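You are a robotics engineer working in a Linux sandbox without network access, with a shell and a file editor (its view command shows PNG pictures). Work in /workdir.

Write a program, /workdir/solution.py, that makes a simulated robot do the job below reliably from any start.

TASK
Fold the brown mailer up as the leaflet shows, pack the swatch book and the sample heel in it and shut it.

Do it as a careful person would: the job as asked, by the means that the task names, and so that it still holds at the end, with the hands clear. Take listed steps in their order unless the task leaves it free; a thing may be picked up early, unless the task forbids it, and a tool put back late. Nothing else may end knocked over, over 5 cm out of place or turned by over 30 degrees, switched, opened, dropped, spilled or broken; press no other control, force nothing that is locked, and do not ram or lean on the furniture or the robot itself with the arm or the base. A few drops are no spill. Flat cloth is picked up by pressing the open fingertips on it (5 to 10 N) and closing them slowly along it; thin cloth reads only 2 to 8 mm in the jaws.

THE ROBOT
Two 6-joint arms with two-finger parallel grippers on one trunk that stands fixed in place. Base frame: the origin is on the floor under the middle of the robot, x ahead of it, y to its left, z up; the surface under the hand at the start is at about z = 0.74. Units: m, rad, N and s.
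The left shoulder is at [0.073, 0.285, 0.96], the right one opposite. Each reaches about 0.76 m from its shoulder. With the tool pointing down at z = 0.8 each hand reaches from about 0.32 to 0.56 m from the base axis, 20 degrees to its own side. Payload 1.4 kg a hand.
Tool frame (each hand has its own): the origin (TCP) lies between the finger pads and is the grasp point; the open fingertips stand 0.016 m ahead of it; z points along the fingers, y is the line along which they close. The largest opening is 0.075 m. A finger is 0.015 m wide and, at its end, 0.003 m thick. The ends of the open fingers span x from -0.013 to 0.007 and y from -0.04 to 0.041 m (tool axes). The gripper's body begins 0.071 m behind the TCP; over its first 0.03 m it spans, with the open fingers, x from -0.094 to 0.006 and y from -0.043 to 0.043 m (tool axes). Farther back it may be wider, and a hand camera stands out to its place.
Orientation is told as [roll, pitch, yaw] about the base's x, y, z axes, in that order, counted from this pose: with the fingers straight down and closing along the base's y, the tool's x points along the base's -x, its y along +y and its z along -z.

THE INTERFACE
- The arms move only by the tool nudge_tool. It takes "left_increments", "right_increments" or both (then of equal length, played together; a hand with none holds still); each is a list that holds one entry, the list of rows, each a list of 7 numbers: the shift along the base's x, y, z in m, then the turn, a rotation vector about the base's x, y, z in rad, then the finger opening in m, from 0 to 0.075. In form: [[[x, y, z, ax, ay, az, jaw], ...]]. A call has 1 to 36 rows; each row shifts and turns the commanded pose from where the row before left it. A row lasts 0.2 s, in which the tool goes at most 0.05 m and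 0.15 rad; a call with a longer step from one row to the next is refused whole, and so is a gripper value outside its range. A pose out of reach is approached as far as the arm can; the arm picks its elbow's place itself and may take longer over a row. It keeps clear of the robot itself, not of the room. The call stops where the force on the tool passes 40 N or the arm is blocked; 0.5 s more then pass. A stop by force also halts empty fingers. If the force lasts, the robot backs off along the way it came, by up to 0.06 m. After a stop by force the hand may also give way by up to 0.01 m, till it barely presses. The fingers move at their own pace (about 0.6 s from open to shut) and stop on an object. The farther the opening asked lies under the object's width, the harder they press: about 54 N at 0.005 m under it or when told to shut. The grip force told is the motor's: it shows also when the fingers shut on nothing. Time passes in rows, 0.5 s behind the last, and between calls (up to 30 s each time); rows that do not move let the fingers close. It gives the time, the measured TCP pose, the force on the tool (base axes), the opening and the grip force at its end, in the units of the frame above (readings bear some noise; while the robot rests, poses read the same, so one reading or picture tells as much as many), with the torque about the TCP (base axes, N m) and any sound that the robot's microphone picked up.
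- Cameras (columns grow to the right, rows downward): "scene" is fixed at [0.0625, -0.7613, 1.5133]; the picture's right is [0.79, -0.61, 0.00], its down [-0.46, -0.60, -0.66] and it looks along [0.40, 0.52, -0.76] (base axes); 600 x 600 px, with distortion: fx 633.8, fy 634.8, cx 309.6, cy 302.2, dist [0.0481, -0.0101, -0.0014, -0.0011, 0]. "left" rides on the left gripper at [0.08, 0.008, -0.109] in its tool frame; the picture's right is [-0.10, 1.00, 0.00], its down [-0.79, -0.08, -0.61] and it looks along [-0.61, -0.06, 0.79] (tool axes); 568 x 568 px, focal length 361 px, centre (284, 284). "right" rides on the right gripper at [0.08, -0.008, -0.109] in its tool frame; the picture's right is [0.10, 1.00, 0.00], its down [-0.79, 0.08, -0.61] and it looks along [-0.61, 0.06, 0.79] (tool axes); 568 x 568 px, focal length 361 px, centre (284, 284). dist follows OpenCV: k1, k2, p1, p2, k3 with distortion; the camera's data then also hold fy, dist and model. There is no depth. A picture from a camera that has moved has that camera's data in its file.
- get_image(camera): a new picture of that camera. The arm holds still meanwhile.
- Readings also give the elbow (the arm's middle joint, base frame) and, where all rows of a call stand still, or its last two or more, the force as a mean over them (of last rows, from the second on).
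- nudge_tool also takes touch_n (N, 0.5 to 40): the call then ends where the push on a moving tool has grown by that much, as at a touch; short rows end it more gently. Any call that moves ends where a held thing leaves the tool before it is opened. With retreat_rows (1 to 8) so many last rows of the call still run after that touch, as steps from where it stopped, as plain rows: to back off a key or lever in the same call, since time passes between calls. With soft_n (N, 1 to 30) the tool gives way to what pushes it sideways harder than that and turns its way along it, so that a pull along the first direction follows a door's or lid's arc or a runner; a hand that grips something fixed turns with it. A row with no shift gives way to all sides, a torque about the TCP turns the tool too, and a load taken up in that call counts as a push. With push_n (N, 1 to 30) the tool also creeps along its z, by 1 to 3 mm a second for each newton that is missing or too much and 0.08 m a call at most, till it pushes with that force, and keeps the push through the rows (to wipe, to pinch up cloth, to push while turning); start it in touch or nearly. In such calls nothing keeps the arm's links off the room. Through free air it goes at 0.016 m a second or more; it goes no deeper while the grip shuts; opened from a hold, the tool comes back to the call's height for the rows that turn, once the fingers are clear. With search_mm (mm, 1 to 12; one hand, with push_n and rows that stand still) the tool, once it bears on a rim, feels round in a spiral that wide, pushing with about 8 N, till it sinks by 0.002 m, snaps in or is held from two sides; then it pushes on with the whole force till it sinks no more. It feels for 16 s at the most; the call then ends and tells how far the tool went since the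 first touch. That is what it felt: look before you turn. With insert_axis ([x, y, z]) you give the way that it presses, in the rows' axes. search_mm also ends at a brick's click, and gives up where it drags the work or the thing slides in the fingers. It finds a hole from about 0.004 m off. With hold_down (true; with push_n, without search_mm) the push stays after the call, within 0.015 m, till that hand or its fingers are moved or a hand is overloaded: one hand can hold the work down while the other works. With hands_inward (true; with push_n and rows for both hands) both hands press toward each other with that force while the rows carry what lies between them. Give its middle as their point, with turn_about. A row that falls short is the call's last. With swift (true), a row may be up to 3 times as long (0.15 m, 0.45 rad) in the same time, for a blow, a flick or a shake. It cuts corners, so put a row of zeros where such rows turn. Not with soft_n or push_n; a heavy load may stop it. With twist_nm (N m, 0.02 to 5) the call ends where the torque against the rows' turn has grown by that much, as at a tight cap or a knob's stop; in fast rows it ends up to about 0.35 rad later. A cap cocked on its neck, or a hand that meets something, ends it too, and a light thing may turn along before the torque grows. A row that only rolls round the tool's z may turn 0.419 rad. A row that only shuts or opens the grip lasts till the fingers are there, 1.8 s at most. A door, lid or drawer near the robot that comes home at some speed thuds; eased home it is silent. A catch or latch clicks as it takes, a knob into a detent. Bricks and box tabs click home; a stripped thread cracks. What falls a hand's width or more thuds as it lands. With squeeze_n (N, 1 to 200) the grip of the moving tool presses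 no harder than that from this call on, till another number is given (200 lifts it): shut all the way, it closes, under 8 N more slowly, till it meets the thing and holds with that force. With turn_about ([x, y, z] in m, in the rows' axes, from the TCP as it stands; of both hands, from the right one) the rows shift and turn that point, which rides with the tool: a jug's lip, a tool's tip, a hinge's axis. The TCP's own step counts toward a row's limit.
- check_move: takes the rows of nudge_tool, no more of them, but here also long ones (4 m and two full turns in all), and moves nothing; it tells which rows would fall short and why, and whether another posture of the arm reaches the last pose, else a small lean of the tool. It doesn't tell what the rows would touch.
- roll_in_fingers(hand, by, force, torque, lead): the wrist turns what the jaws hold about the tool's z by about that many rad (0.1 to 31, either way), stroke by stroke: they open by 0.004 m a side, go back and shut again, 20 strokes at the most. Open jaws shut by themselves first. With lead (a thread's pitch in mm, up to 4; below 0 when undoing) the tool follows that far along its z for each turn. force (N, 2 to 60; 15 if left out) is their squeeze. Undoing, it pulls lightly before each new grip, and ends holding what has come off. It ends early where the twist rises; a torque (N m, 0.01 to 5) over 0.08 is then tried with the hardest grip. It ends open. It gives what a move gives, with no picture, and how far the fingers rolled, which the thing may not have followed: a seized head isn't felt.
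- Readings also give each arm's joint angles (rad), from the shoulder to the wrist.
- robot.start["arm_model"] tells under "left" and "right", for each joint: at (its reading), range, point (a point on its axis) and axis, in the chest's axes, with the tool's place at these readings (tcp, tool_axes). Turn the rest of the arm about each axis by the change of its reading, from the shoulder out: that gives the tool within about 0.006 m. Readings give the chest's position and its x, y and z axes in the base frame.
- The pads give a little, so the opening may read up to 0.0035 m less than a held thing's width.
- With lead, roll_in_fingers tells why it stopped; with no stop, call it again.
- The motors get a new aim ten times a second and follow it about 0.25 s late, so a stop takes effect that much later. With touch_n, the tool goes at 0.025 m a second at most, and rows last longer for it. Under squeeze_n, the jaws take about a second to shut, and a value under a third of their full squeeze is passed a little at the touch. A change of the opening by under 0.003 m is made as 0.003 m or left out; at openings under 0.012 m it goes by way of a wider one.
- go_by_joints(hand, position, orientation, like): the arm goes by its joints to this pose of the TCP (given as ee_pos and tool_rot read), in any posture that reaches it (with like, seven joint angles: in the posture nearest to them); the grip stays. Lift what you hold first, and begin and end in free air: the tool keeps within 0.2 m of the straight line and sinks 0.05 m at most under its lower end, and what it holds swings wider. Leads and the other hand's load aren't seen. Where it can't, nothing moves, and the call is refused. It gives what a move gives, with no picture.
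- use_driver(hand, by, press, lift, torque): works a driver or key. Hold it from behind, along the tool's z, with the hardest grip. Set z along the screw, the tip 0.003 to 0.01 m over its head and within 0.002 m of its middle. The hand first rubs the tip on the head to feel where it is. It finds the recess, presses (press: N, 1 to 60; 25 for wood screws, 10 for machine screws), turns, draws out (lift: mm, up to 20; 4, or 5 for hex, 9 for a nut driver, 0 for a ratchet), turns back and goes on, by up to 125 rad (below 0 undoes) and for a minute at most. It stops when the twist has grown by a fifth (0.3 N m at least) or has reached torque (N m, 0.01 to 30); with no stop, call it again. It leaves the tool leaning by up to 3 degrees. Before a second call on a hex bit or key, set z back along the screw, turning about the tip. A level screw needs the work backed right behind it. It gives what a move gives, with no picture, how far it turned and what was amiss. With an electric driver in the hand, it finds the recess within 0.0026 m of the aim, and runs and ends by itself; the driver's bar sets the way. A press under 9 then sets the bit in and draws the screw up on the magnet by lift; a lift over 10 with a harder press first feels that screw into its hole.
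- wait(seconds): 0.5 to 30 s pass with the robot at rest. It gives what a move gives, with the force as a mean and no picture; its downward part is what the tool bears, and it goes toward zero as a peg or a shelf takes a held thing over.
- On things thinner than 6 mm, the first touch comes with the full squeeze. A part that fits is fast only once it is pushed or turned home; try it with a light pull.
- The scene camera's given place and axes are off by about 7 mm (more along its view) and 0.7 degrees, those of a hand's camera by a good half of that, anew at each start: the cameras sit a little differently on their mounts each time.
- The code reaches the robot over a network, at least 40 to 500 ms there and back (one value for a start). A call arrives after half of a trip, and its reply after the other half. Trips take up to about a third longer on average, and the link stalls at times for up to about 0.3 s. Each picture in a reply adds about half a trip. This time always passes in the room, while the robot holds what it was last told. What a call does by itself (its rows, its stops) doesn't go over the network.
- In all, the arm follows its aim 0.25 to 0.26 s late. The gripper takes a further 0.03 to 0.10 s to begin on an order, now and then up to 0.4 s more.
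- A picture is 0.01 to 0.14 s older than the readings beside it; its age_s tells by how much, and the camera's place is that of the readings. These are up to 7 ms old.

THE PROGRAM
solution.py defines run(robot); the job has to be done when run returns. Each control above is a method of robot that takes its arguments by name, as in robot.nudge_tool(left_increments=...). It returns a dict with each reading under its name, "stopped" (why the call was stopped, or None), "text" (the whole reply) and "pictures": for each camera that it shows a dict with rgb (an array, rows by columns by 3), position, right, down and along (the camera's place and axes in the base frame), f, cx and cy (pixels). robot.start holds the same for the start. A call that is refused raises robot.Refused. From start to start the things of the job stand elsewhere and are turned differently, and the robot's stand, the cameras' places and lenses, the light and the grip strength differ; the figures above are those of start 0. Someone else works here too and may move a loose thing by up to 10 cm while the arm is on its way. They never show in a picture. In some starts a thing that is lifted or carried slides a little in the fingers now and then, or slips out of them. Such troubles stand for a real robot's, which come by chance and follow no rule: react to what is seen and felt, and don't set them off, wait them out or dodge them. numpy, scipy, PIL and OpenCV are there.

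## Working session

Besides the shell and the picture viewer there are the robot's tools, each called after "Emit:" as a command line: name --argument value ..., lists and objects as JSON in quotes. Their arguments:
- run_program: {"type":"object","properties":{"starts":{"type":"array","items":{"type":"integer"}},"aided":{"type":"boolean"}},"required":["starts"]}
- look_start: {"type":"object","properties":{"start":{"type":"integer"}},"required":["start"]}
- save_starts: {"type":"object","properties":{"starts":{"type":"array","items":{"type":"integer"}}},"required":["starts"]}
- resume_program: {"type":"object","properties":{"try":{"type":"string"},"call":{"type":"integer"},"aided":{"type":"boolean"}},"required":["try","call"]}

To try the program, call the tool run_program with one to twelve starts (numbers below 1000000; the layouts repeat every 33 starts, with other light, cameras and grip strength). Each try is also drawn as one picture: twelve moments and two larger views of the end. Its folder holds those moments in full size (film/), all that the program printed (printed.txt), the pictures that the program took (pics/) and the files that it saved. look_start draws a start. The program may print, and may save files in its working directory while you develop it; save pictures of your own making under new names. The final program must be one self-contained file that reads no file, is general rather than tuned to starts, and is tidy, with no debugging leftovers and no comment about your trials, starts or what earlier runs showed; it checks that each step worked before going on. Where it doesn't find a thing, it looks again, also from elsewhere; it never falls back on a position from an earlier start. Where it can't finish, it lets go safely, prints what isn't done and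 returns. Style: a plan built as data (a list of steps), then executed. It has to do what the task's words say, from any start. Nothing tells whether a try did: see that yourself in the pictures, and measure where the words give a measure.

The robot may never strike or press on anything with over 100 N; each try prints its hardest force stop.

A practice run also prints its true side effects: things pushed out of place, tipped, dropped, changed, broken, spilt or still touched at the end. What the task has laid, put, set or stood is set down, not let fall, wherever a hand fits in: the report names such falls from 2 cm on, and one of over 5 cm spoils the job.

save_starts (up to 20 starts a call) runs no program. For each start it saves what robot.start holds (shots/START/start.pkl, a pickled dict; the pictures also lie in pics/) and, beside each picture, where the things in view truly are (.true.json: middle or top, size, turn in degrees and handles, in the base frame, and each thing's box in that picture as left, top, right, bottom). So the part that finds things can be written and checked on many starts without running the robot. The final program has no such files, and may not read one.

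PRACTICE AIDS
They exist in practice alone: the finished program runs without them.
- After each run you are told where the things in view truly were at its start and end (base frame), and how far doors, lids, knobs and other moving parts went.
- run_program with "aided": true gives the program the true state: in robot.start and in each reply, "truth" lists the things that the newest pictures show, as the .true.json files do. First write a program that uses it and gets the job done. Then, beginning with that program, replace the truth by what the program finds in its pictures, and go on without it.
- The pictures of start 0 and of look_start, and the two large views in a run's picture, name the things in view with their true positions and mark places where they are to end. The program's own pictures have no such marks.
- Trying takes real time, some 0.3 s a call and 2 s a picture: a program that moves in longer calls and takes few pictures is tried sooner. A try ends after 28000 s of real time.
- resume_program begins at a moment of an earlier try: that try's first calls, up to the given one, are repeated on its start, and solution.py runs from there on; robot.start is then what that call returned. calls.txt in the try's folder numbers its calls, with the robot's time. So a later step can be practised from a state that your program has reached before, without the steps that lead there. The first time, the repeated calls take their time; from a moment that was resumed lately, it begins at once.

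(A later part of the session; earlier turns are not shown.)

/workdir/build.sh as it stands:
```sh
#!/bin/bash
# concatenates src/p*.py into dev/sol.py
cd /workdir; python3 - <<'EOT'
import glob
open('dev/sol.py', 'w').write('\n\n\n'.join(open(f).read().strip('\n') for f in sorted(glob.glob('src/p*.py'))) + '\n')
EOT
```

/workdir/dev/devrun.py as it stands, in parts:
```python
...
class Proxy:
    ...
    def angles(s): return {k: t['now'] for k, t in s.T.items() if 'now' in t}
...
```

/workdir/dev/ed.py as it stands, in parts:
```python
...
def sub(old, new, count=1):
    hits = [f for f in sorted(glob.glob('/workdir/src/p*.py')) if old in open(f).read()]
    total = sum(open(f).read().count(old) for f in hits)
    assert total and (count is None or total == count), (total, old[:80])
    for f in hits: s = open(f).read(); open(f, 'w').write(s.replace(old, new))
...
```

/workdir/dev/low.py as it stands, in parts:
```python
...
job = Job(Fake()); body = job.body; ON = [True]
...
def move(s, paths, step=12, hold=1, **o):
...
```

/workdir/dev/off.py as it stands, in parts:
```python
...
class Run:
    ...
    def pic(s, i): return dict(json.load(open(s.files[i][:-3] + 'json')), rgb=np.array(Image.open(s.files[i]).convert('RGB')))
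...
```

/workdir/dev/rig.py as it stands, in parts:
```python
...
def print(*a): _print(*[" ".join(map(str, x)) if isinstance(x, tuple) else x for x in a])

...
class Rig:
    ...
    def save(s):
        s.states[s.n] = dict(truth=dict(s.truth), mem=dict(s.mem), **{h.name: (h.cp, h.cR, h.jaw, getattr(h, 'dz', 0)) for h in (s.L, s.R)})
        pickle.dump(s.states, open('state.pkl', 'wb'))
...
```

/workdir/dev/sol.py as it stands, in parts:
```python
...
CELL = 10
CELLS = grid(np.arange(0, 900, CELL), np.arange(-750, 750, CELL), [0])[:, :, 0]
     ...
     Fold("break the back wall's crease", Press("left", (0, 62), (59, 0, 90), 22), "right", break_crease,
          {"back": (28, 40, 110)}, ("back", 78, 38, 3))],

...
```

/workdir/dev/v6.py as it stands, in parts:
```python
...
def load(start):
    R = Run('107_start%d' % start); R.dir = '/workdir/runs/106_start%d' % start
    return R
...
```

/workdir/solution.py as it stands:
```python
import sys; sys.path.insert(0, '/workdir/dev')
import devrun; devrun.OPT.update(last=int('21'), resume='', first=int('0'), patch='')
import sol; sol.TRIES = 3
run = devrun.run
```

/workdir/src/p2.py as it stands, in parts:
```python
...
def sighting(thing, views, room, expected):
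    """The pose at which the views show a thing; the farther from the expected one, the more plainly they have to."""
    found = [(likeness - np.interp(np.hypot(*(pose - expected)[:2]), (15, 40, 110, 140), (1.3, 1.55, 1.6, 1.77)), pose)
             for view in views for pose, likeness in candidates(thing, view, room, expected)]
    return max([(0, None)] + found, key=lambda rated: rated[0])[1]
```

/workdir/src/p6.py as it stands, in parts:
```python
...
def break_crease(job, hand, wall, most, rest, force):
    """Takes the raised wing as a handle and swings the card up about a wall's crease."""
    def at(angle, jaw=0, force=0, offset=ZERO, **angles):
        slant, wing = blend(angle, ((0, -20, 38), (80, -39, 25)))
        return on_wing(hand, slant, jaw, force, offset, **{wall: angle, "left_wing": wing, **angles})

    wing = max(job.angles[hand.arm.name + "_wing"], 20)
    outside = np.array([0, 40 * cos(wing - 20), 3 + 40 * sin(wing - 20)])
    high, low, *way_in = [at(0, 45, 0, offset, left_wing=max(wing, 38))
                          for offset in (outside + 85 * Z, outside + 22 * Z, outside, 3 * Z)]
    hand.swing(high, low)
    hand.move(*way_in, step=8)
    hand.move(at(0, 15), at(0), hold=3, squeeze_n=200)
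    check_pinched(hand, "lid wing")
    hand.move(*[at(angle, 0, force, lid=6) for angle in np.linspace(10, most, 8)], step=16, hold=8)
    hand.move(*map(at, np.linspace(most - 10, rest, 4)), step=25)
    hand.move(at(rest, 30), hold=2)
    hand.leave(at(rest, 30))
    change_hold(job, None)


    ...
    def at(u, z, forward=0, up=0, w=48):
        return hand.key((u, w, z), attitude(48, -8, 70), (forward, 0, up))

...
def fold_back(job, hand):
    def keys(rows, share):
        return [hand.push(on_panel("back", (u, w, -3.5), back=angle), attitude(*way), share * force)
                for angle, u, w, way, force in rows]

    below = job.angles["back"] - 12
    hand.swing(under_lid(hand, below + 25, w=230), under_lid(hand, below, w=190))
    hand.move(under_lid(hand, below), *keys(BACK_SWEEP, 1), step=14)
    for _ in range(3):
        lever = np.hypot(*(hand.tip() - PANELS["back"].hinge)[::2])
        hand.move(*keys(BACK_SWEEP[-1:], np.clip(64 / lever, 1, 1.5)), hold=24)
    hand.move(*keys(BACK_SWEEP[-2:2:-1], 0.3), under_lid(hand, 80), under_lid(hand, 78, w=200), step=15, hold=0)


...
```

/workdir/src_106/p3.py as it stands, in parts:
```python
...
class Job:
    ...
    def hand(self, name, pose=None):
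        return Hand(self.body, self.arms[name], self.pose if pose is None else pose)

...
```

```bash
cd /workdir/dev; cat > e1.py <<'E'
from ed import *
sub('(1.3, 1.55, 1.6, 1.77)','(1.35, 1.6, 1.7, 1.83)')
sub('''    wing = max(job.angles[hand.arm.name + "_wing"], 20)
    outside''','''    wing = max(job.angles[hand.arm.name + "_wing"], 20)
    start = job.angles["back"] if wall == "back" and job.angles["back"] > 5 else 0
    outside''')
sub('[at(0, 45, 0, offset, left_wing','[at(start, 45, 0, offset, left_wing')
sub('hand.move(at(0, 15), at(0), hold=3, squeeze_n=200)','hand.move(at(start, 15), at(start), hold=3, squeeze_n=200)')
sub('np.linspace(10, most, 8)','np.linspace(start + 10, most, 8)')
sub('below = job.angles["back"] - 12','below = max(job.angles["back"] - 12, 15)')
sub('{"back": (28, 40, 110)}','{"back": (23, 36, 110)}')
E
python3 e1.py; cd ..; ./build.sh; cat dev/low.py; cat dev/low2.py; cat dev/dry.py; sed -n '/^class Job/,$p' src/p3.py; sed -n '/^class Backstop/,$p' src/p6.py
```

```text
"""dry run of the real program: python3 dry.py START [first last]"""
import os, sys, pickle, json, inspect
import numpy as np, sol, col, blank, kin
from sol import *
np.set_printoptions(precision=2, suppress=True, linewidth=180)
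n = int(sys.argv[1]); lo, hi = (int(x) for x in (sys.argv[2:4] or (0, 99)))
st = pickle.load(open(f'/workdir/shots/{n}/start.pkl', 'rb')); T = {}
for c in ('scene', 'left', 'right'):
    for t in json.load(open(f'/workdir/shots/{n}/pics/000_{c}.true.json'))['things']: T[t['name']] = t
CH = {k: kin.Chain(st['arm_model'][k], np.array([0, 0, .96])) for k in ('left', 'right')}
class Fake:
    start = st
    class Refused(Exception): pass
job = Job(Fake()); body = job.body; ON = [True]
def send(s, rows, options):
    for a in rows: a.reading = a.chain(a.aim.joints)[:2]; a.gap = a.aim.jaw or (2.2 if {'take', 'pinch_flap', 'break_crease', 'crease_wing'} & {f.function for f in inspect.stack(0)} else 50)
    return None, None
Body.allows = lambda s, a, k: a.leeway(k) > .1; Body.send = send; Body.wait = lambda s, t: None
def look(s, expected=(), *more): s.angles.update(expected); s.pose = s.holder.pose if isinstance(s.hold, Grip) else s.pose; return 0
Job.look = look; Job.view = lambda s, c: None
def fsurvey(job):
    m = T['brown mailer']; job.pose = np.array([*np.multiply(m['centre'][:2], 1000), m['yaw'] + 90]); job.free[:] = pickle.loads(list(pickle.load(open('/workdir/runs/%s/state.pkl' % os.environ['FREE'], 'rb')).values())[1][2]).free if 'FREE' in os.environ else True
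    stand_aside(job, *job.arms); watch(job, *job.arms); stand_aside(job, 'right')
    for name, arm in job.arms.items():
        [job.view_from(arm, *view, placed((60, 0, 0), job.pose)) for view in BLANK_VIEWS]; table_views(job, arm); stand_aside(job, name)
    watch(job, *job.arms)
    for th in (BOOK, HEEL): job.places[th] = np.array([*np.multiply(T[th.name]['centre'][:2], 1000), (T[th.name]['yaw'] + 90) % 180 - 90])
def ffind(job, thing, views):
    if inspect.stack()[1].function != 'pick_up': job.places[thing] = np.array(LAST[0])
LAST = [None]; _open = open_a_little
def fopen(hand, key):
    tip, tool, _ = hand.arm.chain(key.joints); LAST[0] = (*tip[:2], np.degrees(np.arctan2(-tool[1, 0], -tool[0, 0]))); return _open(hand, key)
sol.open_a_little = fopen; sol.find = ffind
SHORT = {v.replace(' wall', '').replace('lid wing', 'wing').replace('tuck ', '').replace(' ', '_'): k for k, v in blank.NAMES.items()}
def tcp(arm, q): tip, tool, _ = arm.chain(q); return (tip - 16 * tool[:, 2]) / 1000 + (0, 0, .74), tool
def trunk(a, q):
    tip, R, H = a.chain(q); c, m = tip + R @ (95, 8, -136), tip + R @ (-94, 0, -100)
    return min(max(c[0] - 175, c[2] - 138), max(m[0] - 175, m[2] - 150), max(H[4][0][0] - 200, H[4][0][2] - 290)) / 1000
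_move = Body.move
LOW = {}; CUR = [0]
W = np.random.default_rng(0).dirichlet([.12] * 8, 300)
def points(a, q, jaw):
    tip, R, H = a.chain(q); a5 = R.T @ H[4][1] * SIGN
    return {k: tip - 16 * R[:, 2] + np.r_[v, W @ v] @ R.T for k, v in blank.gripper(jaw, a5).items()}
SIGN = int(os.environ.get('SIGN', -1))
def move(s, paths, step=12, hold=1, **o):
    s.heard = 'click'; f = [f for f in inspect.stack(0)[1:] if f.function not in ('move', 'swing', 'enter', 'leave', 'follow')][0]
    for a, keys in paths.items():
        q = getattr(a, 'nom', a.inverse(*a.command))
        for k in keys:
            for part in ((1,) if step > 40 else (.33, .66, 1)) * ON[0]:
                for nm, P in points(a, q + part * (k.joints - q), k.jaw).items():
                    LOW.setdefault((CUR[0], a.name[0], f.function, f.lineno - f.frame.f_code.co_firstlineno, nm[0] if nm[0] == 'f' else nm), []).append(P[P[:, 2] < 160])
            q = k.joints
        a.nom = q
    _move(s, paths, step, hold, **o)
Body.move = move
PLAN = sum(PLAN, []); PLAN[0] = PLAN[0]._replace(action=fsurvey)
for i, step in enumerate(PLAN[:hi + 1]):
    ON[0] = i >= lo
    CUR[0] = i
    if 'fold the right lid' in step.name: job.angles['right_wing'] = -10
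    if not step.done(job) or isinstance(step, Fold): step.do(job)
    if 'nearer' in step.name: job.pose = job.holder.pose
    if 'left back ear' in step.name: job.angles['back'] = 76
    if 'front wall up' in step.name and len(sys.argv) > 4: job.pose = job.pose + (20, 10, 5); print('extra slide'); PLAN[7].do(job)

LOW = {k: np.concatenate(v) for k, v in LOW.items()}; pickle.dump(LOW, open('low.pkl', 'wb'))
import pickle, numpy as np, sys
L = pickle.load(open('low.pkl', 'rb'))
for side in (1, -1):
    print('      ' + ' '.join('%7d' % (side * y) for y in range(160, 520, 30)))
    for x in range(700, 430, -20):
        row = []
        for y in range(160, 520, 30):
            c = [(P[m, 2].min(), k[0]) for k, P in L.items() for m in [(abs(P[:, 0] - x) < 10) & (abs(P[:, 1] - side * y) < 15)] if m.any()]
            row.append('%3d(%2d)' % min(c) if c else '       ')
        if ''.join(row).strip(): print('%4d  ' % x + ' '.join(row))
for k, P in L.items():
    m = (P[:, 0] > 480) & (P[:, 1] > 190) & (P[:, 2] < np.interp(P[:, 0], (480, 560, 620), (35, 70, 130)))
    if m.any(): print(k, P[m].min(0).round(), P[m].max(0).round())
"""dry run of the real program: python3 dry.py START [first last]"""
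import os, sys, pickle, json, inspect
import numpy as np, sol, col, blank, kin
from sol import *
np.set_printoptions(precision=2, suppress=True, linewidth=180)
n = int(sys.argv[1]); lo, hi = (int(x) for x in (sys.argv[2:4] or (0, 99)))
st = pickle.load(open(f'/workdir/shots/{n}/start.pkl', 'rb')); T = {}
for c in ('scene', 'left', 'right'):
    for t in json.load(open(f'/workdir/shots/{n}/pics/000_{c}.true.json'))['things']: T[t['name']] = t
CH = {k: kin.Chain(st['arm_model'][k], np.array([0, 0, .96])) for k in ('left', 'right')}
class Fake:
    start = st
    class Refused(Exception): pass
job = Job(Fake()); body = job.body; ON = [True]
def send(s, rows, options):
    for a in rows: a.reading = a.chain(a.aim.joints)[:2]; a.gap = a.aim.jaw or (2.2 if {'take', 'pinch_flap', 'break_crease', 'crease_wing'} & {f.function for f in inspect.stack(0)} else 50)
    return None, None
Body.allows = lambda s, a, k: a.leeway(k) > .1; Body.send = send; Body.wait = lambda s, t: None
def look(s, expected=(), *more): s.angles.update(expected); s.pose = s.holder.pose if isinstance(s.hold, Grip) else s.pose; return 0
Job.look = look; Job.view = lambda s, c: None
def fsurvey(job):
    m = T['brown mailer']; job.pose = np.array([*np.multiply(m['centre'][:2], 1000), m['yaw'] + 90]); job.free[:] = pickle.loads(list(pickle.load(open('/workdir/runs/%s/state.pkl' % os.environ['FREE'], 'rb')).values())[1][2]).free if 'FREE' in os.environ else True
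    stand_aside(job, *job.arms); watch(job, *job.arms); stand_aside(job, 'right')
    for name, arm in job.arms.items():
        [job.view_from(arm, *view, placed((60, 0, 0), job.pose)) for view in BLANK_VIEWS]; table_views(job, arm); stand_aside(job, name)
    watch(job, *job.arms)
    for th in (BOOK, HEEL): job.places[th] = np.array([*np.multiply(T[th.name]['centre'][:2], 1000), (T[th.name]['yaw'] + 90) % 180 - 90])
def ffind(job, thing, views):
    if inspect.stack()[1].function != 'pick_up': job.places[thing] = np.array(LAST[0])
LAST = [None]; _open = open_a_little
def fopen(hand, key):
    tip, tool, _ = hand.arm.chain(key.joints); LAST[0] = (*tip[:2], np.degrees(np.arctan2(-tool[1, 0], -tool[0, 0]))); return _open(hand, key)
sol.open_a_little = fopen; sol.find = ffind
SHORT = {v.replace(' wall', '').replace('lid wing', 'wing').replace('tuck ', '').replace(' ', '_'): k for k, v in blank.NAMES.items()}
def tcp(arm, q): tip, tool, _ = arm.chain(q); return (tip - 16 * tool[:, 2]) / 1000 + (0, 0, .74), tool
def trunk(a, q):
    tip, R, H = a.chain(q); c, m = tip + R @ (95, 8, -136), tip + R @ (-94, 0, -100)
    return min(max(c[0] - 175, c[2] - 138), max(m[0] - 175, m[2] - 150), max(H[4][0][0] - 200, H[4][0][2] - 290)) / 1000
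_move = Body.move
def move(s, paths, step=12, hold=1, **o):
    out = {}; worst = 1; tr = 1; N = max(map(len, paths.values())); s.heard = 'click'
    cur = {a: (a.inverse(*a.command), getattr(a, 'nom', a.inverse(*a.command))) for a in s.arms.values()}
    for i in range(N if ON[0] else 0):
        for part in ((1,) if step > 40 else (.5, 1)):
            C = []
            for a in s.arms.values():
                q, qn, jaw = *cur[a], a.aim.jaw
                if a in paths:
                    k = paths[a][min(i, len(paths[a]) - 1)]; q, qn, jaw = q + part * (k.joints + k.push - q), qn + part * (k.joints - qn), k.jaw
                    if part == 1: cur[a] = q, qn
                    m = np.minimum(q - a.RANGE[0], a.RANGE[1] - q); m[4] -= .2; m[2] = min(m[2], qn[2] - .4)
                    if m.min() < 0: key = f'{a.name[0]} J{m.argmin() + 1}'; out[key] = min(out.get(key, 0), round(float(m.min()), 2))
                    if job.pose is not None:
                        class S: O = np.array([*job.pose[:2] / 1000, .74]); M = heading(job.pose[2]) * (1, a.side, 1); h = type('H', (), dict(side=a.side, chain=CH[a.name]))
                        for nm, d in blank.gaps(S, (*tcp(a, qn), jaw / 1000), {SHORT[k]: v for k, v in job.angles.items() if k in SHORT}, 10, fingers=step > 40).items(): key = a.name[0] + ' ' + nm; out[key] = min(d, out.get(key, 99))
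                C.append(col.caps(CH[a.name], CH[a.name].ik(*tcp(a, q))[0], jaw / 1000)); tr = min(tr, trunk(a, q))
            worst = min(worst, col.clearance(*C))
    for a in paths: a.nom = paths[a][-1].joints
    if worst < .02: out['ARMS'] = round(worst * 1000)
    if tr < .01: out['TRUNK'] = round(tr * 1000)
    if out:
        f = [f for f in inspect.stack()[1:] if f.function not in ('move', 'swing', 'enter', 'leave', 'follow')][0]
        print('   ', f.function, f.lineno, 'swing' * (step > 40), ' '.join(f'{k}={v}' for k, v in out.items()))
    _move(s, paths, step, hold, **o)
Body.move = move
PLAN = sum(PLAN, []); PLAN[0] = PLAN[0]._replace(action=fsurvey)
for i, step in enumerate(PLAN[:hi + 1]):
    ON[0] = i >= lo
    if ON[0]: print(i, step.name)
    if 'fold the right lid' in step.name: job.angles['right_wing'] = -10
    if not step.done(job) or isinstance(step, Fold): step.do(job)
    if 'nearer' in step.name: job.pose = job.holder.pose
    if 'left back ear' in step.name: job.angles['back'] = 76
    if 'front wall up' in step.name and len(sys.argv) > 4: job.pose = job.pose + (20, 10, 5); print('extra slide'); PLAN[7].do(job)
class Job:
    """The body and what it has seen of the mailer, the things to pack and the table."""

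    def __init__(self, robot):
        self.body = Body(robot)
        self.arms = self.body.arms
        self.scene_camera = camera_pose(robot.start["pictures"]["scene"])
        self.pose = None
        self.angles = dict.fromkeys(PANELS, 0.0)
        self.home = set()
        self.places = {}
        self.free = np.zeros(CELLS.shape[:2], bool)
        self.hold = self.holder = None

    def hand(self, name, pose=None):
        return Hand(self.body, self.arms[name], self.pose if pose is None else pose)

    def view(self, camera):
        view = View(self.body.robot.get_image(camera=camera)["pictures"][camera])
        view.eye, view.axes = self.arms[camera].true_camera(*view.as_read) if camera in self.arms else self.scene_camera
        return view

    def view_from(self, arm, spin, eye, target):
        """A hand's view from a place on its own side, with its camera spun out from the robot's side."""
        key = arm.view_key(np.multiply(eye, (1, arm.side, 1)), target, (-cos(spin), arm.side * sin(spin), 0))
        self.body.swing({arm: [key]}, hold=1)
        return self.view(arm.name)

    def views(self):
        return [self.view(name) for name, arm in self.arms.items() if arm.watching] + [self.view("scene")]

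    def note_free(self, views):
        for view in views:
            self.free |= view.sees("table", CELLS) > 0

    def note_covered(self, outline):
        """Counts the table under one of the job's own things as free."""
        mask = np.zeros(self.free.shape, np.uint8)
        cv2.fillPoly(mask, [np.rint((outline - CELLS[0, 0])[:, 1::-1] / CELL).astype(np.int32)], 1)
        self.free |= cv2.dilate(mask, np.ones((3, 3), np.uint8)) > 0

    def blocked(self, points):
        """How many of these points are not over free table."""
        return np.sum(~pixels(self.free, (points - CELLS[0, 0])[:, 1::-1] / CELL))

    def look(self, expected=(), shares=(1,), more_views=None):
        """Sees anew where the mailer is and how it is folded; gives how far it has moved.

        Creases that were worked on may have gone any of these shares of the way to their expected angles.
        """
        views, expected = self.views() + (more_views or []), dict(expected)
        guesses = [{name: angle + share * (expected.get(name, angle) - angle) for name, angle in self.angles.items()}
                   for share in shares]

        def best_fit(pose, *rivals):
            fits = [fit_mailer(views, pose, angles, expected) for angles in guesses]
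            return max([*rivals, *fits], key=lambda fit: fit.agreement)

        fit = best_fit(self.pose)
        for bare, reach, turn in ((0.02, 120, 40), (0.1, 320, 180)):
            if fit.bare > bare:
                fit = best_fit(search_pose(views, guesses[0], self.pose, reach, turn), fit)
        if fit.bare > 0.2:
            raise Trouble("the mailer doesn't look as it should")
        moved = apart(fit.pose, self.pose)
        self.pose, self.angles = np.r_[fit.pose[:2], wrapped(fit.pose[2])], fit.angles
        return moved


def apart(pose, other):
    """About how far the walls move between two poses of the mailer."""
    return np.linalg.norm(np.subtract(pose, other) * (1, 1, 2))


class Backstop(namedtuple("Backstop", "arm")):
    """A finger on the table behind the back wall."""

    WAY = ((70, 190, 90), (88, 130, 45), (88, 25, 25), (77, 25, 8), (77, 25, 2))

    def take(self, job):
        hand = approach(job, self.arm, lambda hand: hand.key(self.WAY[0], attitude(33, 20)), 60)
        keys = [hand.key(tip, attitude(33)) for tip in self.WAY]
        hand.move(*keys[:3], step=25, hold=0)
        hand.move(*keys[3:], hand.key(self.WAY[-1], attitude(33), -8 * Z), step=10)
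        return hand

    def release(self, hand):
        hand.leave(*[hand.key(tip, attitude(33)) for tip in reversed(self.WAY)])


# The lid's and the flap's angles, the fingers' forces on them, the finger's spot on the flap and
# how far the lid bends away from the other finger.
TUCK_SWEEP = ((0, 57, 0, 1.5, 46, 10), (8, 63, 0, 2, 46, 10), (14, 75, 0, 2.8, 45, 8), (18, 90, 0, 3.5, 44, 6),
              (24, 103, 1, 4.2, 42, 3), (32, 112, 2, 4.6, 41, 2.5), (42, 115, 2.2, 4.6, 40, 2.5),
              (52, 115, 2.2, 4.6, 39, 2.5), (61, 114, 2.2, 4.8, 36, 2.5), (69, 112, 2.2, 5, 32, 2.5))


def tuck_lid(job, hand):
    """With one finger on the lid and one on the flap, swings the lid down and steers the flap inside."""
    def astride(lid, flap, lid_force, flap_force, along, lid_gap, flap_gap=2):
        angles, pointing = dict(back=90, lid=lid, flap=flap), attitude(28, min(0.15 * lid, 9))[0]
        first, first_way = on_panel("lid", (np.interp(flap, (60, 110), (233, 224)), 45, -lid_gap), **angles)
        second, second_way = on_panel("flap", (251.5 + along, 45, -flap_gap), **angles)
        skew = Y * ((second - first) @ pointing) / pointing[1] / 2
        loads = [(first + skew, lid_force * first_way), (second - skew, flap_force * second_way)]
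        return hand.span(loads, pointing, first_way + second_way)

    lid, flap = np.clip(job.angles["lid"], 0, 45), np.clip(job.angles["flap"] - 5, 55, 80)
    hand.enter(astride(lid, flap, 0, 0, 44, 10, 9), 90)
    hand.move(astride(lid, flap, 0, 0, 44, 10, 9), step=15)
    hand.follow(*[astride(*np.maximum(row, (lid - 8, flap, 0, 0, 0, 0))) for row in TUCK_SWEEP])
    hand.move(astride(73, 103, 3, 0, 24, 2.5, 9), astride(76, 100, 3, 0, 20, 2.5, 20), step=8, hold=0)
    hand.follow(*[astride(lid, 176 - lid, 3, 0, 96 - lid, 2.5, 20) for lid in (77, 79, 81)])
    job.body.wait(2)
    hand.leave(astride(70, 90, 0, 0, 5, 20, 25), astride(55, 90, 0, 0, 5, 20, 25), distance=90)


def press_lid(job, hand):
    def on_lid(angle, force=0, gap=0.5):
        return hand.push(on_panel("lid", (227, 0, -gap), back=90, lid=angle), attitude(73), force)

    start = min(job.angles["lid"], 75)
    hand.swing(on_lid(start, gap=70), on_lid(start, gap=30))
    hand.move(on_lid(start, gap=5), on_lid(77, 3), on_lid(84, 4), on_lid(90, 5), on_lid(90, 9), step=8)
    job.body.wait(5)
    if hand.tip()[2] < 72:
        job.home.add("lid")
    hand.move(on_lid(90), on_lid(85, gap=80), hold=0)
```

```bash
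cd /workdir/dev; sed -i 's/def ffind(job, thing, views):/def ffind(job, thing, views, expected):/' dry.py low.py; python3 low.py 30 3 27; python3 low2.py; python3 - <<'E'
import json,numpy as np
o=[]
for n in range(33):
    T={}
    for c in ('scene','left','right'):
        for t in json.load(open(f'/workdir/shots/{n}/pics/000_{c}.true.json'))['things']: T[t['name']]=t
    for k,t in T.items():
        if 'shirt' in k: o.append((n,*[int(round(x*1000)) for x in t['centre'][:2]],round(t.get('yaw',0))))
    if n==30: print({k:(t.get('centre'),t.get('size'),t.get('yaw')) for k,t in T.items()})
print(o)
E
```

```text
          160     190     220     250     280     310     340     370     400     430     460     490
 660                                  102(13) 112(13) 122(13)                                        
 640  104(27) 109(26) 107(26)  88(13)  88(13) 110(13) 121(13) 130(13) 156(13)                        
 620   90(26)  70(13)  40(13)  30(13)  40(13)  57(13) 112(13) 133(13) 152(13)                        
 600   41(27)  48(27)  30(13)  32(13)  41(13)  59(13)  81(13) 123(13) 151(27)                        
 580   29(26)  29(13)  31(13)  31(13)  45(13)  71(13)  73(16)  45(16)  59(16)  62(16)  86(16)        
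 560   18(13)  27(13)  32(13)  32(13)  48(13)  75(13)  74(16)  41(16)  35(16)  43(16)  61(16)        
 540   18(13)  27(13)  32(13)  33(13)  34(16)  16(16)  16(16)  25(16)  45(16)  54(16)  87(16)        
 520   18(13)  27(13)  30(13)  35(13)  18(16)  18(16)  19(16)  29(16)  54(16)  64(16)  83(16)        
 500   18(13)  27(13)  30(13)  32(16)  16(16)  16(16)  20(16)  29(16)  54(16)  85(16)  87(16)        
 480   17(13)  28(13)  22(15)  10(16)  10(16)  15(16)  23(16)  30(16)  67(16)  87(16) 113(16)        
 460   19(13)  28(13)   0(15)   0(15)   8(16)  15(16)  16(16)  26(16)  67(16)  88(16) 113(16)        
 440   24(13)  32(13)   0(15)   0(15)   8(16)  16(16)  16(16)   3(21)   8(21)   7(21)  82(21) 107(21)
         -160    -190    -220    -250    -280    -310    -340    -370    -400    -430    -460    -490
 660           74( 9)  61( 9)  75( 9)  61( 9)  74( 9) 123(11) 126( 9) 139( 9)                        
 640   72( 9)  35( 9)  29( 9)  27( 9)  27( 9)  29( 9)  37( 9) 104( 9) 132( 9) 138( 9)                
 620   41( 9)  36( 9)  35(11)  30(11)  34( 9)  36( 9)  38( 9)  55( 9) 115( 9) 138( 9)                
 600   43( 9)  34( 9)  30(11)  33( 9)  37( 9)  34( 9)  42( 9)  69( 5)  69( 5)  82( 9)                
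 580   44( 9)  29(11)  31(11)  31(11)  37( 9)  31( 5)  51( 5)  45(19)  52(19)  67( 5)  81(19)        
 560   18(11)  27(11)  31(11)  32(11)  38( 9)  21( 5)  15( 5)  19( 5)  35(19)  47(19)  64(19)        
 540   18(11)  27(11)  31(11)  33(11)  26( 5)  13( 5)  16( 5)  19( 5)  42(19)  52(19)  71(19)        
 520   18(11)  27(11)  30(11)  22( 5)  13( 5)  13( 5)  15( 5)  26( 5)  53(19)  73(19)  95(19)        
 500   18(11)  27(11)   5( 5)   8( 5)  12( 5)  16( 5)  17(19)  28(19)  54(19)  83(19)  87(19)        
 480   17(11)  28(11)   0( 4)   0( 4)  10(19)  15(19)  19(19)  27(19)  61(19)  87(19) 114(19)        
 460   19(11)  28(11)   0(18)   0(18)   8(19)  15(19)  16(19)  30(19)  61(19)  90(19) 113(19) 136(20)
 440   24(11)  32(11)   0(18)   0(18)   8(19)  16(19)  16(19)  30(19)  94(19) 122(20) 114(20) 108(20)
(13, 'l', 'fold_ear', 12, 'f') [577. 294.  86.] [614. 320. 120.]
(13, 'l', 'fold_ear', 12, 'body') [586. 307.  85.] [614. 352. 117.]
(13, 'l', 'fold_ear', 13, 'f') [480. 190.  30.] [628. 304. 129.]
(13, 'l', 'fold_ear', 13, 'body') [480. 190.  30.] [630. 336. 130.]
(13, 'l', 'fold_ear', 13, 'motor') [536. 213.  59.] [615. 337. 121.]
(13, 'l', 'fold_ear', 13, 'j5') [573. 241.  82.] [656. 354. 130.]
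(13, 'l', 'fold_ear', 14, 'f') [480. 190.  30.] [571. 252.  75.]
(13, 'l', 'fold_ear', 14, 'body') [482. 216.  33.] [571. 281.  78.]
(13, 'l', 'fold_ear', 14, 'motor') [548. 258.  61.] [556. 265.  66.]
(13, 'l', 'fold_ear', 14, 'j5') [596. 280. 102.] [604. 284. 107.]
(16, 'l', 'roll_side_wall', 28, 'f') [489. 315.  38.] [544. 349.  56.]
(16, 'l', 'roll_side_wall', 28, 'body') [504. 346.  40.] [544. 383.  59.]
(16, 'l', 'roll_side_wall', 28, 'j5') [555. 418.  60.] [567. 430.  74.]
(16, 'l', 'roll_side_wall', 29, 'f') [480. 253.  14.] [544. 345.  62.]
(16, 'l', 'roll_side_wall', 29, 'body') [481. 284.  16.] [544. 378.  62.]
(16, 'l', 'roll_side_wall', 29, 'motor') [519. 323.  44.] [536. 376.  58.]
(16, 'l', 'roll_side_wall', 29, 'j5') [529. 340.  36.] [587. 459.  95.]
(16, 'l', 'roll_side_wall', 30, 'f') [480. 254.  33.] [542. 300.  58.]
(16, 'l', 'roll_side_wall', 30, 'body') [501. 297.  35.] [542. 333.  60.]
(16, 'l', 'roll_side_wall', 30, 'j5') [562. 362.  67.] [571. 373.  81.]
(26, 'l', 'take', 3, 'f') [541. 192.  57.] [597. 239. 100.]
(26, 'l', 'take', 3, 'body') [514. 191.  48.] [600. 282. 102.]
(26, 'l', 'take', 3, 'motor') [575. 190.  77.] [592. 256. 101.]
(26, 'l', 'take', 3, 'j5') [588. 190.  97.] [643. 322. 130.]
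(26, 'l', 'take', 4, 'j5') [597. 191. 104.] [628. 199. 130.]
(27, 'l', 'release', 1, 'f') [541. 192.  57.] [597. 239. 100.]
(27, 'l', 'release', 1, 'body') [514. 190.  48.] [600. 281. 102.]
(27, 'l', 'release', 1, 'motor') [575. 195.  76.] [592. 256. 101.]
(27, 'l', 'release', 1, 'j5') [588. 191.  97.] [642. 322. 130.]
{'brown mailer': ([0.359, -0.229, 0.741], [0.206, 0.128, 0.003], -122.0), 'swatch book': ([0.412, 0.152, 0.748], [0.1, 0.044, 0.017], 141.0), 'brown mailer inside': (None, [0.162, 0.101], -122.0), 'sample heel': ([0.351, -0.558, 0.748], [0.064, 0.056, 0.017], 10.0), 'brown mailer left front ear': ([0.347, -0.071, 0.741], None, None), 'brown mailer left wall top': ([0.449, -0.085, 0.741], None, None), 'brown mailer front wall': ([0.278, -0.179, 0.741], None, None), 'brown mailer left outer wall': ([0.43, -0.115, 0.741], None, None), 'brown mailer left inner wall': ([0.467, -0.056, 0.741], None, None), 'brown mailer right inner wall': ([0.251, -0.403, 0.741], None, None), 'brown mailer right wall top': ([0.269, -0.374, 0.741], None, None), 'brown mailer left back ear': ([0.507, -0.17, 0.741], None, None), 'brown mailer right outer wall': ([0.288, -0.344, 0.741], None, None), 'brown mailer right back ear': ([0.371, -0.388, 0.741], None, None), 'brown mailer right front ear': ([0.211, -0.289, 0.741], None, None), 'brown mailer back wall': ([0.44, -0.28, 0.741], None, None)}
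[(8, 633, 393, 0), (15, 683, 343, 0)]
```

```bash
cd /workdir/dev; cat > v12.py <<'E'
from off import *
R=Run('107_start129'); T=[R.pic(i)['rgb'] for i in (13,14,15)]
job=pickle.loads(list(R.states.values())[1][2]); F=job.free
im=np.dstack([F*255]*3).astype(np.uint8); im=cv2.resize(im,None,fx=5,fy=5,interpolation=0)
def px(p): q=(np.array(p[:2])-CELLS[0,0][:2])/CELL*5+2.5; return int(q[1]),int(q[0])
for x in range(200,900,100):
    for y in range(-500,600,100): cv2.circle(im,px((x,y)),2,(255,0,0),-1)
cv2.circle(im,px((400,0)),5,(0,0,255),-1); im=im[::-1,::-1]
im=cv2.resize(im,(int(im.shape[1]*568/im.shape[0]),568))[:,:568]
Image.fromarray(np.vstack([np.hstack(T[:2]),np.hstack([T[2],im])])).save('v1.png')
E
python3 v12.py
```

```text
(no output)
```

View /workdir/dev/v1.png

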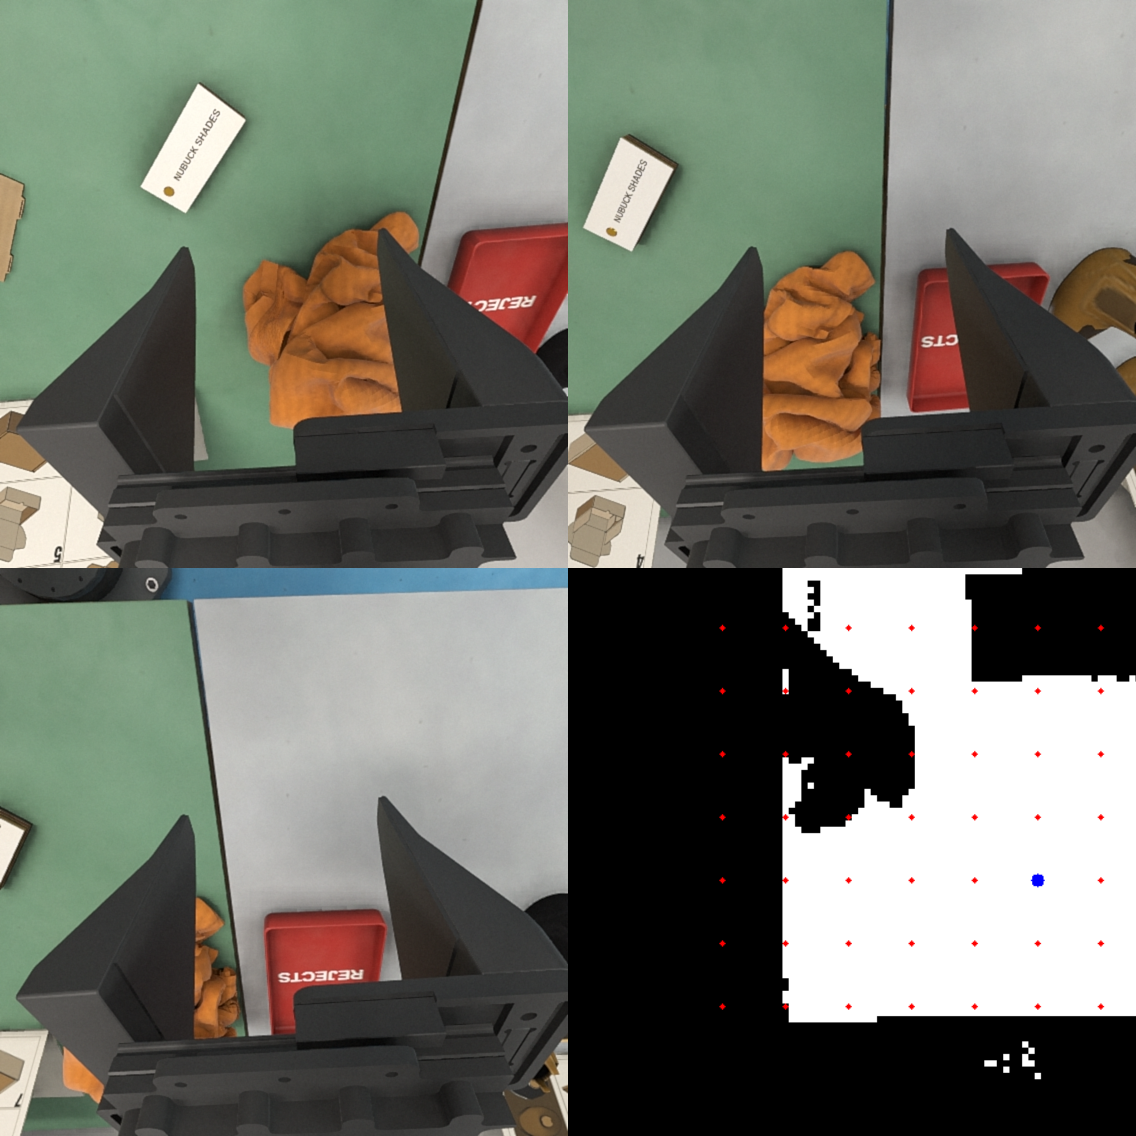

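```bash
cd /workdir/dev; cat scan.py; sed -n '/^class Arm/,/^class Body/p' ../src/p1.py; grep -n "def gripper" -A16 blank.py
```

```text
"""helpers for attitude scans: margin(hand,key), gaps(hand,key,angles)"""
import pickle, numpy as np, sol, blank, kin, col
from sol import *
np.set_printoptions(precision=2, suppress=True, linewidth=180)
class F: start = pickle.load(open('/workdir/shots/4/start.pkl', 'rb'))
job = Job(F); CH = {k: kin.Chain(F.start['arm_model'][k], np.array([0, 0, .96])) for k in ('left', 'right')}
SHORT = {v.replace(' wall', '').replace('lid wing', 'wing').replace('tuck ', '').replace(' ', '_'): k for k, v in blank.NAMES.items()}
def tcp(arm, q): tip, tool, _ = arm.chain(q); return (tip - 16 * tool[:, 2]) / 1000 + (0, 0, .74), tool
def margin(k):
    q = k.joints + k.push; m = np.minimum(q - Arm.RANGE[0], Arm.RANGE[1] - q); m[4] -= .1; m[2] = min(m[2], k.joints[2] - .4); return 'J%d %.2f' % (m.argmin() + 1, m.min())
def gaps(h, k, angles, limit=10, fingers=False):
    a, P = h.arm, h.pose
    class S: O = np.array([*P[:2] / 1000, .74]); M = heading(P[2]) * (1, a.side, 1); h = type('H', (), dict(side=a.side, chain=CH[a.name]))
    return ' '.join(f'{n}={d}' for n, d in blank.gaps(S, (*tcp(a, k.joints), k.jaw / 1000), {SHORT[n]: v for n, v in angles.items() if n in SHORT}, limit, fingers=fingers).items())
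def arms(kl, kr): return round(1000 * col.clearance(*[col.caps(CH[a.name], CH[a.name].ik(*tcp(a, k.joints + k.push))[0], k.jaw / 1000) for a, k in zip(job.arms.values(), (kl, kr))]))
class Arm:
    """One arm: its kinematics, its calibration, its last reading and its last command."""

    AXES = (Z, Y, Y, Y, X, Z)
    LINKS = ((20, 0, 0), (0, 0, 264), (-60, 0, 245), (0, 0, 74), (0, 0, 0), (44, 0, 182.3))
    RANGE = np.array([(-2.5, -1.53, 0.04, -1.53, -1.53, -2.05), (2.5, 2.05, 3.05, 1.53, 1.53, 2.05)])
    STIFFNESS = 1000 * np.array([80, 75, 80, 11, 11, 10])
    TIP_AHEAD = 16.0

    def __init__(self, name, start):
        self.name = name
        self.side = 1 if name == "left" else -1
        self.base = from_robot((0.06, 0.3 * self.side, 0.96))
        self.set_errors(np.zeros(15))
        self.read(start)
        self.aim = Key(None, 0, min(self.gap, 75.0))
        self.slacken()
        self.watching = False
        eye, axes = camera_pose(start["pictures"][name])
        tip, tool = self.reading
        self.mount = tool.T @ (eye - tip), tool.T @ axes

    def set_errors(self, errors):
        self.joint_error, self.base_error, self.mount_shift, self.mount_turn = np.split(errors, (6, 9, 12))

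    def read(self, reply):
        tool = Rotation.from_euler("xyz", reply[self.name + "_tool_rot"]).as_matrix() * (-1, 1, -1)
        self.reading = from_robot(reply[self.name + "_ee_pos"]) + self.TIP_AHEAD * tool[:, 2], tool
        self.gap = 1000 * reply[self.name + "_finger_gap"]

    def slacken(self):
        """Takes the place where the arm is as its command."""
        self.command, self.aim = self.reading, Key(self.inverse(*self.reading), 0, self.aim.jaw)

    def aim_at(self, key):
        """Takes a key as the command; gives the TCP's shift, its turn and the jaw's way."""
        (old_tip, old_tool), old_jaw = self.command, self.aim.jaw
        self.command = tip, tool = self.chain(np.clip(key.joints + key.push, *self.RANGE))[:2]
        self.aim, self.watching = key._replace(jaw=np.clip(key.jaw, 0, 75)), False
        shift = tip - old_tip - self.TIP_AHEAD * (tool - old_tool)[:, 2]
        return shift, rotation_vector(tool @ old_tool.T), (old_jaw, self.aim.jaw)

    def chain(self, joints):
        """The fingertip, the tool's axes and each joint's point and axis, without calibration."""
        point, tool, hinges = self.base, np.eye(3), []
        for axis, link, angle in zip(self.AXES, self.LINKS, joints):
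            hinges.append((point, tool @ axis))
            tool = tool @ rotation(angle * axis)
            point = point + tool @ link
        return point, tool, hinges

    def inverse(self, tip, tool):
        wrist = tip - tool @ self.LINKS[5] - self.base
        swing = np.arctan2(wrist[1], wrist[0])
        pitch, lean, roll = Rotation.from_matrix(rotation(-swing * Z) @ tool).as_euler("YXZ")
        pitch %= 2 * np.pi
        out = np.hypot(*wrist[:2]) - self.LINKS[0][0] - self.LINKS[3][2] * np.sin(pitch)
        up = wrist[2] - self.LINKS[3][2] * np.cos(pitch)
        upper, fore = np.linalg.norm(self.LINKS[1:3], axis=1)
        bend = np.arccos(np.clip((out**2 + up**2 - upper**2 - fore**2) / (2 * upper * fore), -1, 0.995))
        shoulder = np.arctan2(out, up) - np.arctan2(fore * np.sin(bend), upper + fore * np.cos(bend))
        elbow = bend - np.arctan2(self.LINKS[2][0], self.LINKS[2][2])
        return np.array([swing, shoulder, elbow, pitch - shoulder - elbow, lean, roll])

    def true_pose(self, reading):
        tip, tool, _ = self.chain(self.inverse(*reading) + self.joint_error)
        return tip + self.base_error, tool

    def true_camera(self, eye, axes):
        offset, turn = self.mount
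        tool = axes @ turn.T
        tip, tool = self.true_pose((eye - tool @ offset, tool))
        return tip + tool @ (offset + self.mount_shift), tool @ rotation(self.mount_turn) @ turn

    def key(self, tip, tool, jaw=0.0, loads=()):
        """The key that truly puts the fingertip there while it exerts the (point, force) loads."""
        joints = self.inverse(tip - self.base_error, tool)
        torques = [sum(np.cross(at - self.base_error - point, force) @ axis for at, force in loads)
                   for point, axis in self.chain(joints)[2]]
        return Key(joints - self.joint_error, np.array(torques) / self.STIFFNESS, jaw)

    def backed(self, key, distance):
        """The unloaded key so far behind another, along the fingers."""
        tip, tool, _ = self.chain(key.joints)
        return Key(self.inverse(tip - distance * tool[:, 2], tool), 0, key.jaw)

    def astray(self):
        """How far the fingertip is from its key, or from where the key's push would take it on."""
        way = np.linspace(self.chain(self.aim.joints)[0], self.command[0], 10)
        return np.linalg.norm(way - self.reading[0], axis=1).min()

    def leeway(self, key):
        """How far the joints stay from the ends of their ranges, and the elbow from being stretched."""
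        return min(*(key.joints - self.RANGE[0]), *(self.RANGE[1] - key.joints), key.joints[2] - 0.35)

    def view_key(self, eye, target, camera_side):
        """The key from which the hand's camera looks at a target."""
        offset, turn = self.mount
        tool = tool_axes(np.subtract(target, eye), camera_side) @ tool_axes(turn[:, 2], X).T
        return self.key(eye - tool @ offset, tool, 75)


class Body:
28:def gripper(jaw, a5=None):
29-    j = jaw / 2; P = {}
30-    prof = [(16, -4, 3), (-4, -15, 7), (-24, -28, 15), (-39, -40, 22), (-52, -60, 28), (-71, -94, 28)]
31-    for g, n in ((1, '+'), (-1, '-')):
32-        for k, (a, b) in enumerate(((0, 2), (2, 4), (4, 5))):
33-            P['f%s%d' % (n, k)] = [(x, g * (j + y), z) for z, xa, yb in (prof[a], prof[b]) for x in (xa, 7) for y in (0, yb)]
34-    P['body'] = [(x, y, z) for x in (-94, 6) for y in (-43, 43) for z in (-71, -101)]
35-    P['motor'] = [(-44 + x, y, z) for x in (-42, 29) for y in (-29, 29) for z in (-101, -196)]
36-    P['cam'] = [(88 + x, y, -118 + z) for x in (-19, 19) for y in (-22, 22) for z in (-19, 19)]
37-    P['arm'] = [(x, y, z) for x in (-20, 80) for y in (-8, 8) for z in (-112, -138)]
38-    if a5 is not None:
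39-        n = np.cross(a5, [0, 0, 1]); c = np.array([-44, 0, -166.])
40-        P['j5'] = [c + a5 * l + n * y + np.array([0, 0, z]) for l in (30, 88) for y in (-30, 30) for z in (-30, 30)]
41-    return {k: np.array(v, float) for k, v in P.items()}
42-def gaps(S, pose, A, limit=15, skip=(), fingers=True):
43-    """distances (mm) under limit between gripper parts at an unloaded pose and panels / table"""
44-    p, R, jaw = getattr(pose, 'nom', pose); M = S.M @ np.diag([1, S.h.side, 1]); Rm = M.T @ R; pm = M.T @ (p - S.O) * 1000
```

```bash
cd /workdir/dev; python3 dry.py 30 3 27 > /tmp/d0.txt; sed -i 's/^PLAN = sum(PLAN, \[\])/if "Y0" in os.environ: _rp = roomy_pose; sol.roomy_pose = lambda job, w: np.array([w[0], float(os.environ["Y0"]) if w[0] == 400 else w[1], w[2]])\nPLAN = sum(PLAN, [])/' dry.py low.py; Y0=-45 python3 dry.py 30 3 27 > /tmp/d1.txt; for f in d0 d1; do echo == $f; grep -E "^[0-9]| J[1-6]|ARMS|TRUNK" /tmp/$f.txt | grep -B1 -E " J[1-6]|ARMS|TRUNK" | grep -v "^--" | sed -E 's/ [lr] [a-z0-9+-]+[-\/:|~][a-z_ ]+=[-0-9]+//g' | cut -c1-110; done; grep -h SHIRT ../runs/10[357]_*/log.txt | head -20
```

```text
== d0
3 slide the blank within reach of both hands
    slide 1086  ARMS=13
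    slide 1087  ARMS=0
    watch 782 swing ARMS=0
4 pry the right lid wing up
    pry_up 1108  ARMS=12
    pry_up 1110  ARMS=18
16 roll the left side wall over
    roll_side_wall 1287  l body:fearL=2 ARMS=15
    roll_side_wall 1288  l body:fearL=2 l arm:fearL=8 ARMS=16
19 roll the right side wall over
    roll_side_wall 1287  r body:fearR=2 ARMS=12
    roll_side_wall 1288  r body:fearR=2 r arm:fearR=8 ARMS=13
== d1
3 slide the blank within reach of both hands
    slide 1086  ARMS=13
    slide 1087  ARMS=0
    watch 782 swing ARMS=0
4 pry the right lid wing up
    pry_up 1108  ARMS=12
    pry_up 1110  ARMS=18
16 roll the left side wall over
    roll_side_wall 1287  l body:fearL=2 ARMS=8
    roll_side_wall 1288  l body:fearL=2 l arm:fearL=8 ARMS=9
    roll_side_wall 1299  l body:fearL=2 ARMS=14
22 fold the tuck flap
    pinch_flap 1215 swing r J4=-0.15
 #426 pick_up:7 SHIRT3,0,0,0,4,0
```

```bash
cd /workdir; for d in runs/107_*; do echo $d $(wc -l < $d/calls.txt) $(grep -c SHIRT $d/log.txt); done; grep -n -i "shirt" dev/devrun.py; cat go.sh; ls runs/107_start129 runs/106_start129
```

```text
runs/107_start103 424 0
runs/107_start106 471 1
runs/107_start109 438 0
runs/107_start113 231 0
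runs/107_start129 200 0
48:        if 'orange_t-shirt' in P.T:
49:            t = P.T['orange_t-shirt']; c = 1000 * np.array([t['centre'], t['neck'], *t['own_corners']]); c0 = seen.setdefault('shirt0', c)
50:            if np.abs(c - seen.get('shirt', c0)).max() > 2.5: seen['shirt'] = c; out.append('SHIRT' + I(np.linalg.norm(c - c0, axis=1)))
#!/bin/bash
# go.sh LAST [TRY FIRST [PATCH]]: stub solution.py that runs the real program with logging
cd /workdir; ./build.sh
cat > solution.py <<EOT
import sys; sys.path.insert(0, '/workdir/dev')
import devrun; devrun.OPT.update(last=int('$1'), resume='$2', first=int('0$3'), patch='$4')
run = devrun.run
EOT
[ -n "$2" ] && cd dev && python3 -c "
import pickle, glob, sol
f = glob.glob('/workdir/runs/$2*/state.pkl')[0]; print(f.split('/')[-2], 'call', pickle.load(open(f, 'rb'))[sum(sol.PLAN, [])[int('$3')].name][0])"
true
runs/106_start129:
calls.txt
film
film.png
pics
printed.txt
solution.py

runs/107_start129:
calls.txt
film
film.png
log.txt
looks.pkl
pics
printed.txt
sights.pkl
solution.py
state.pkl
```

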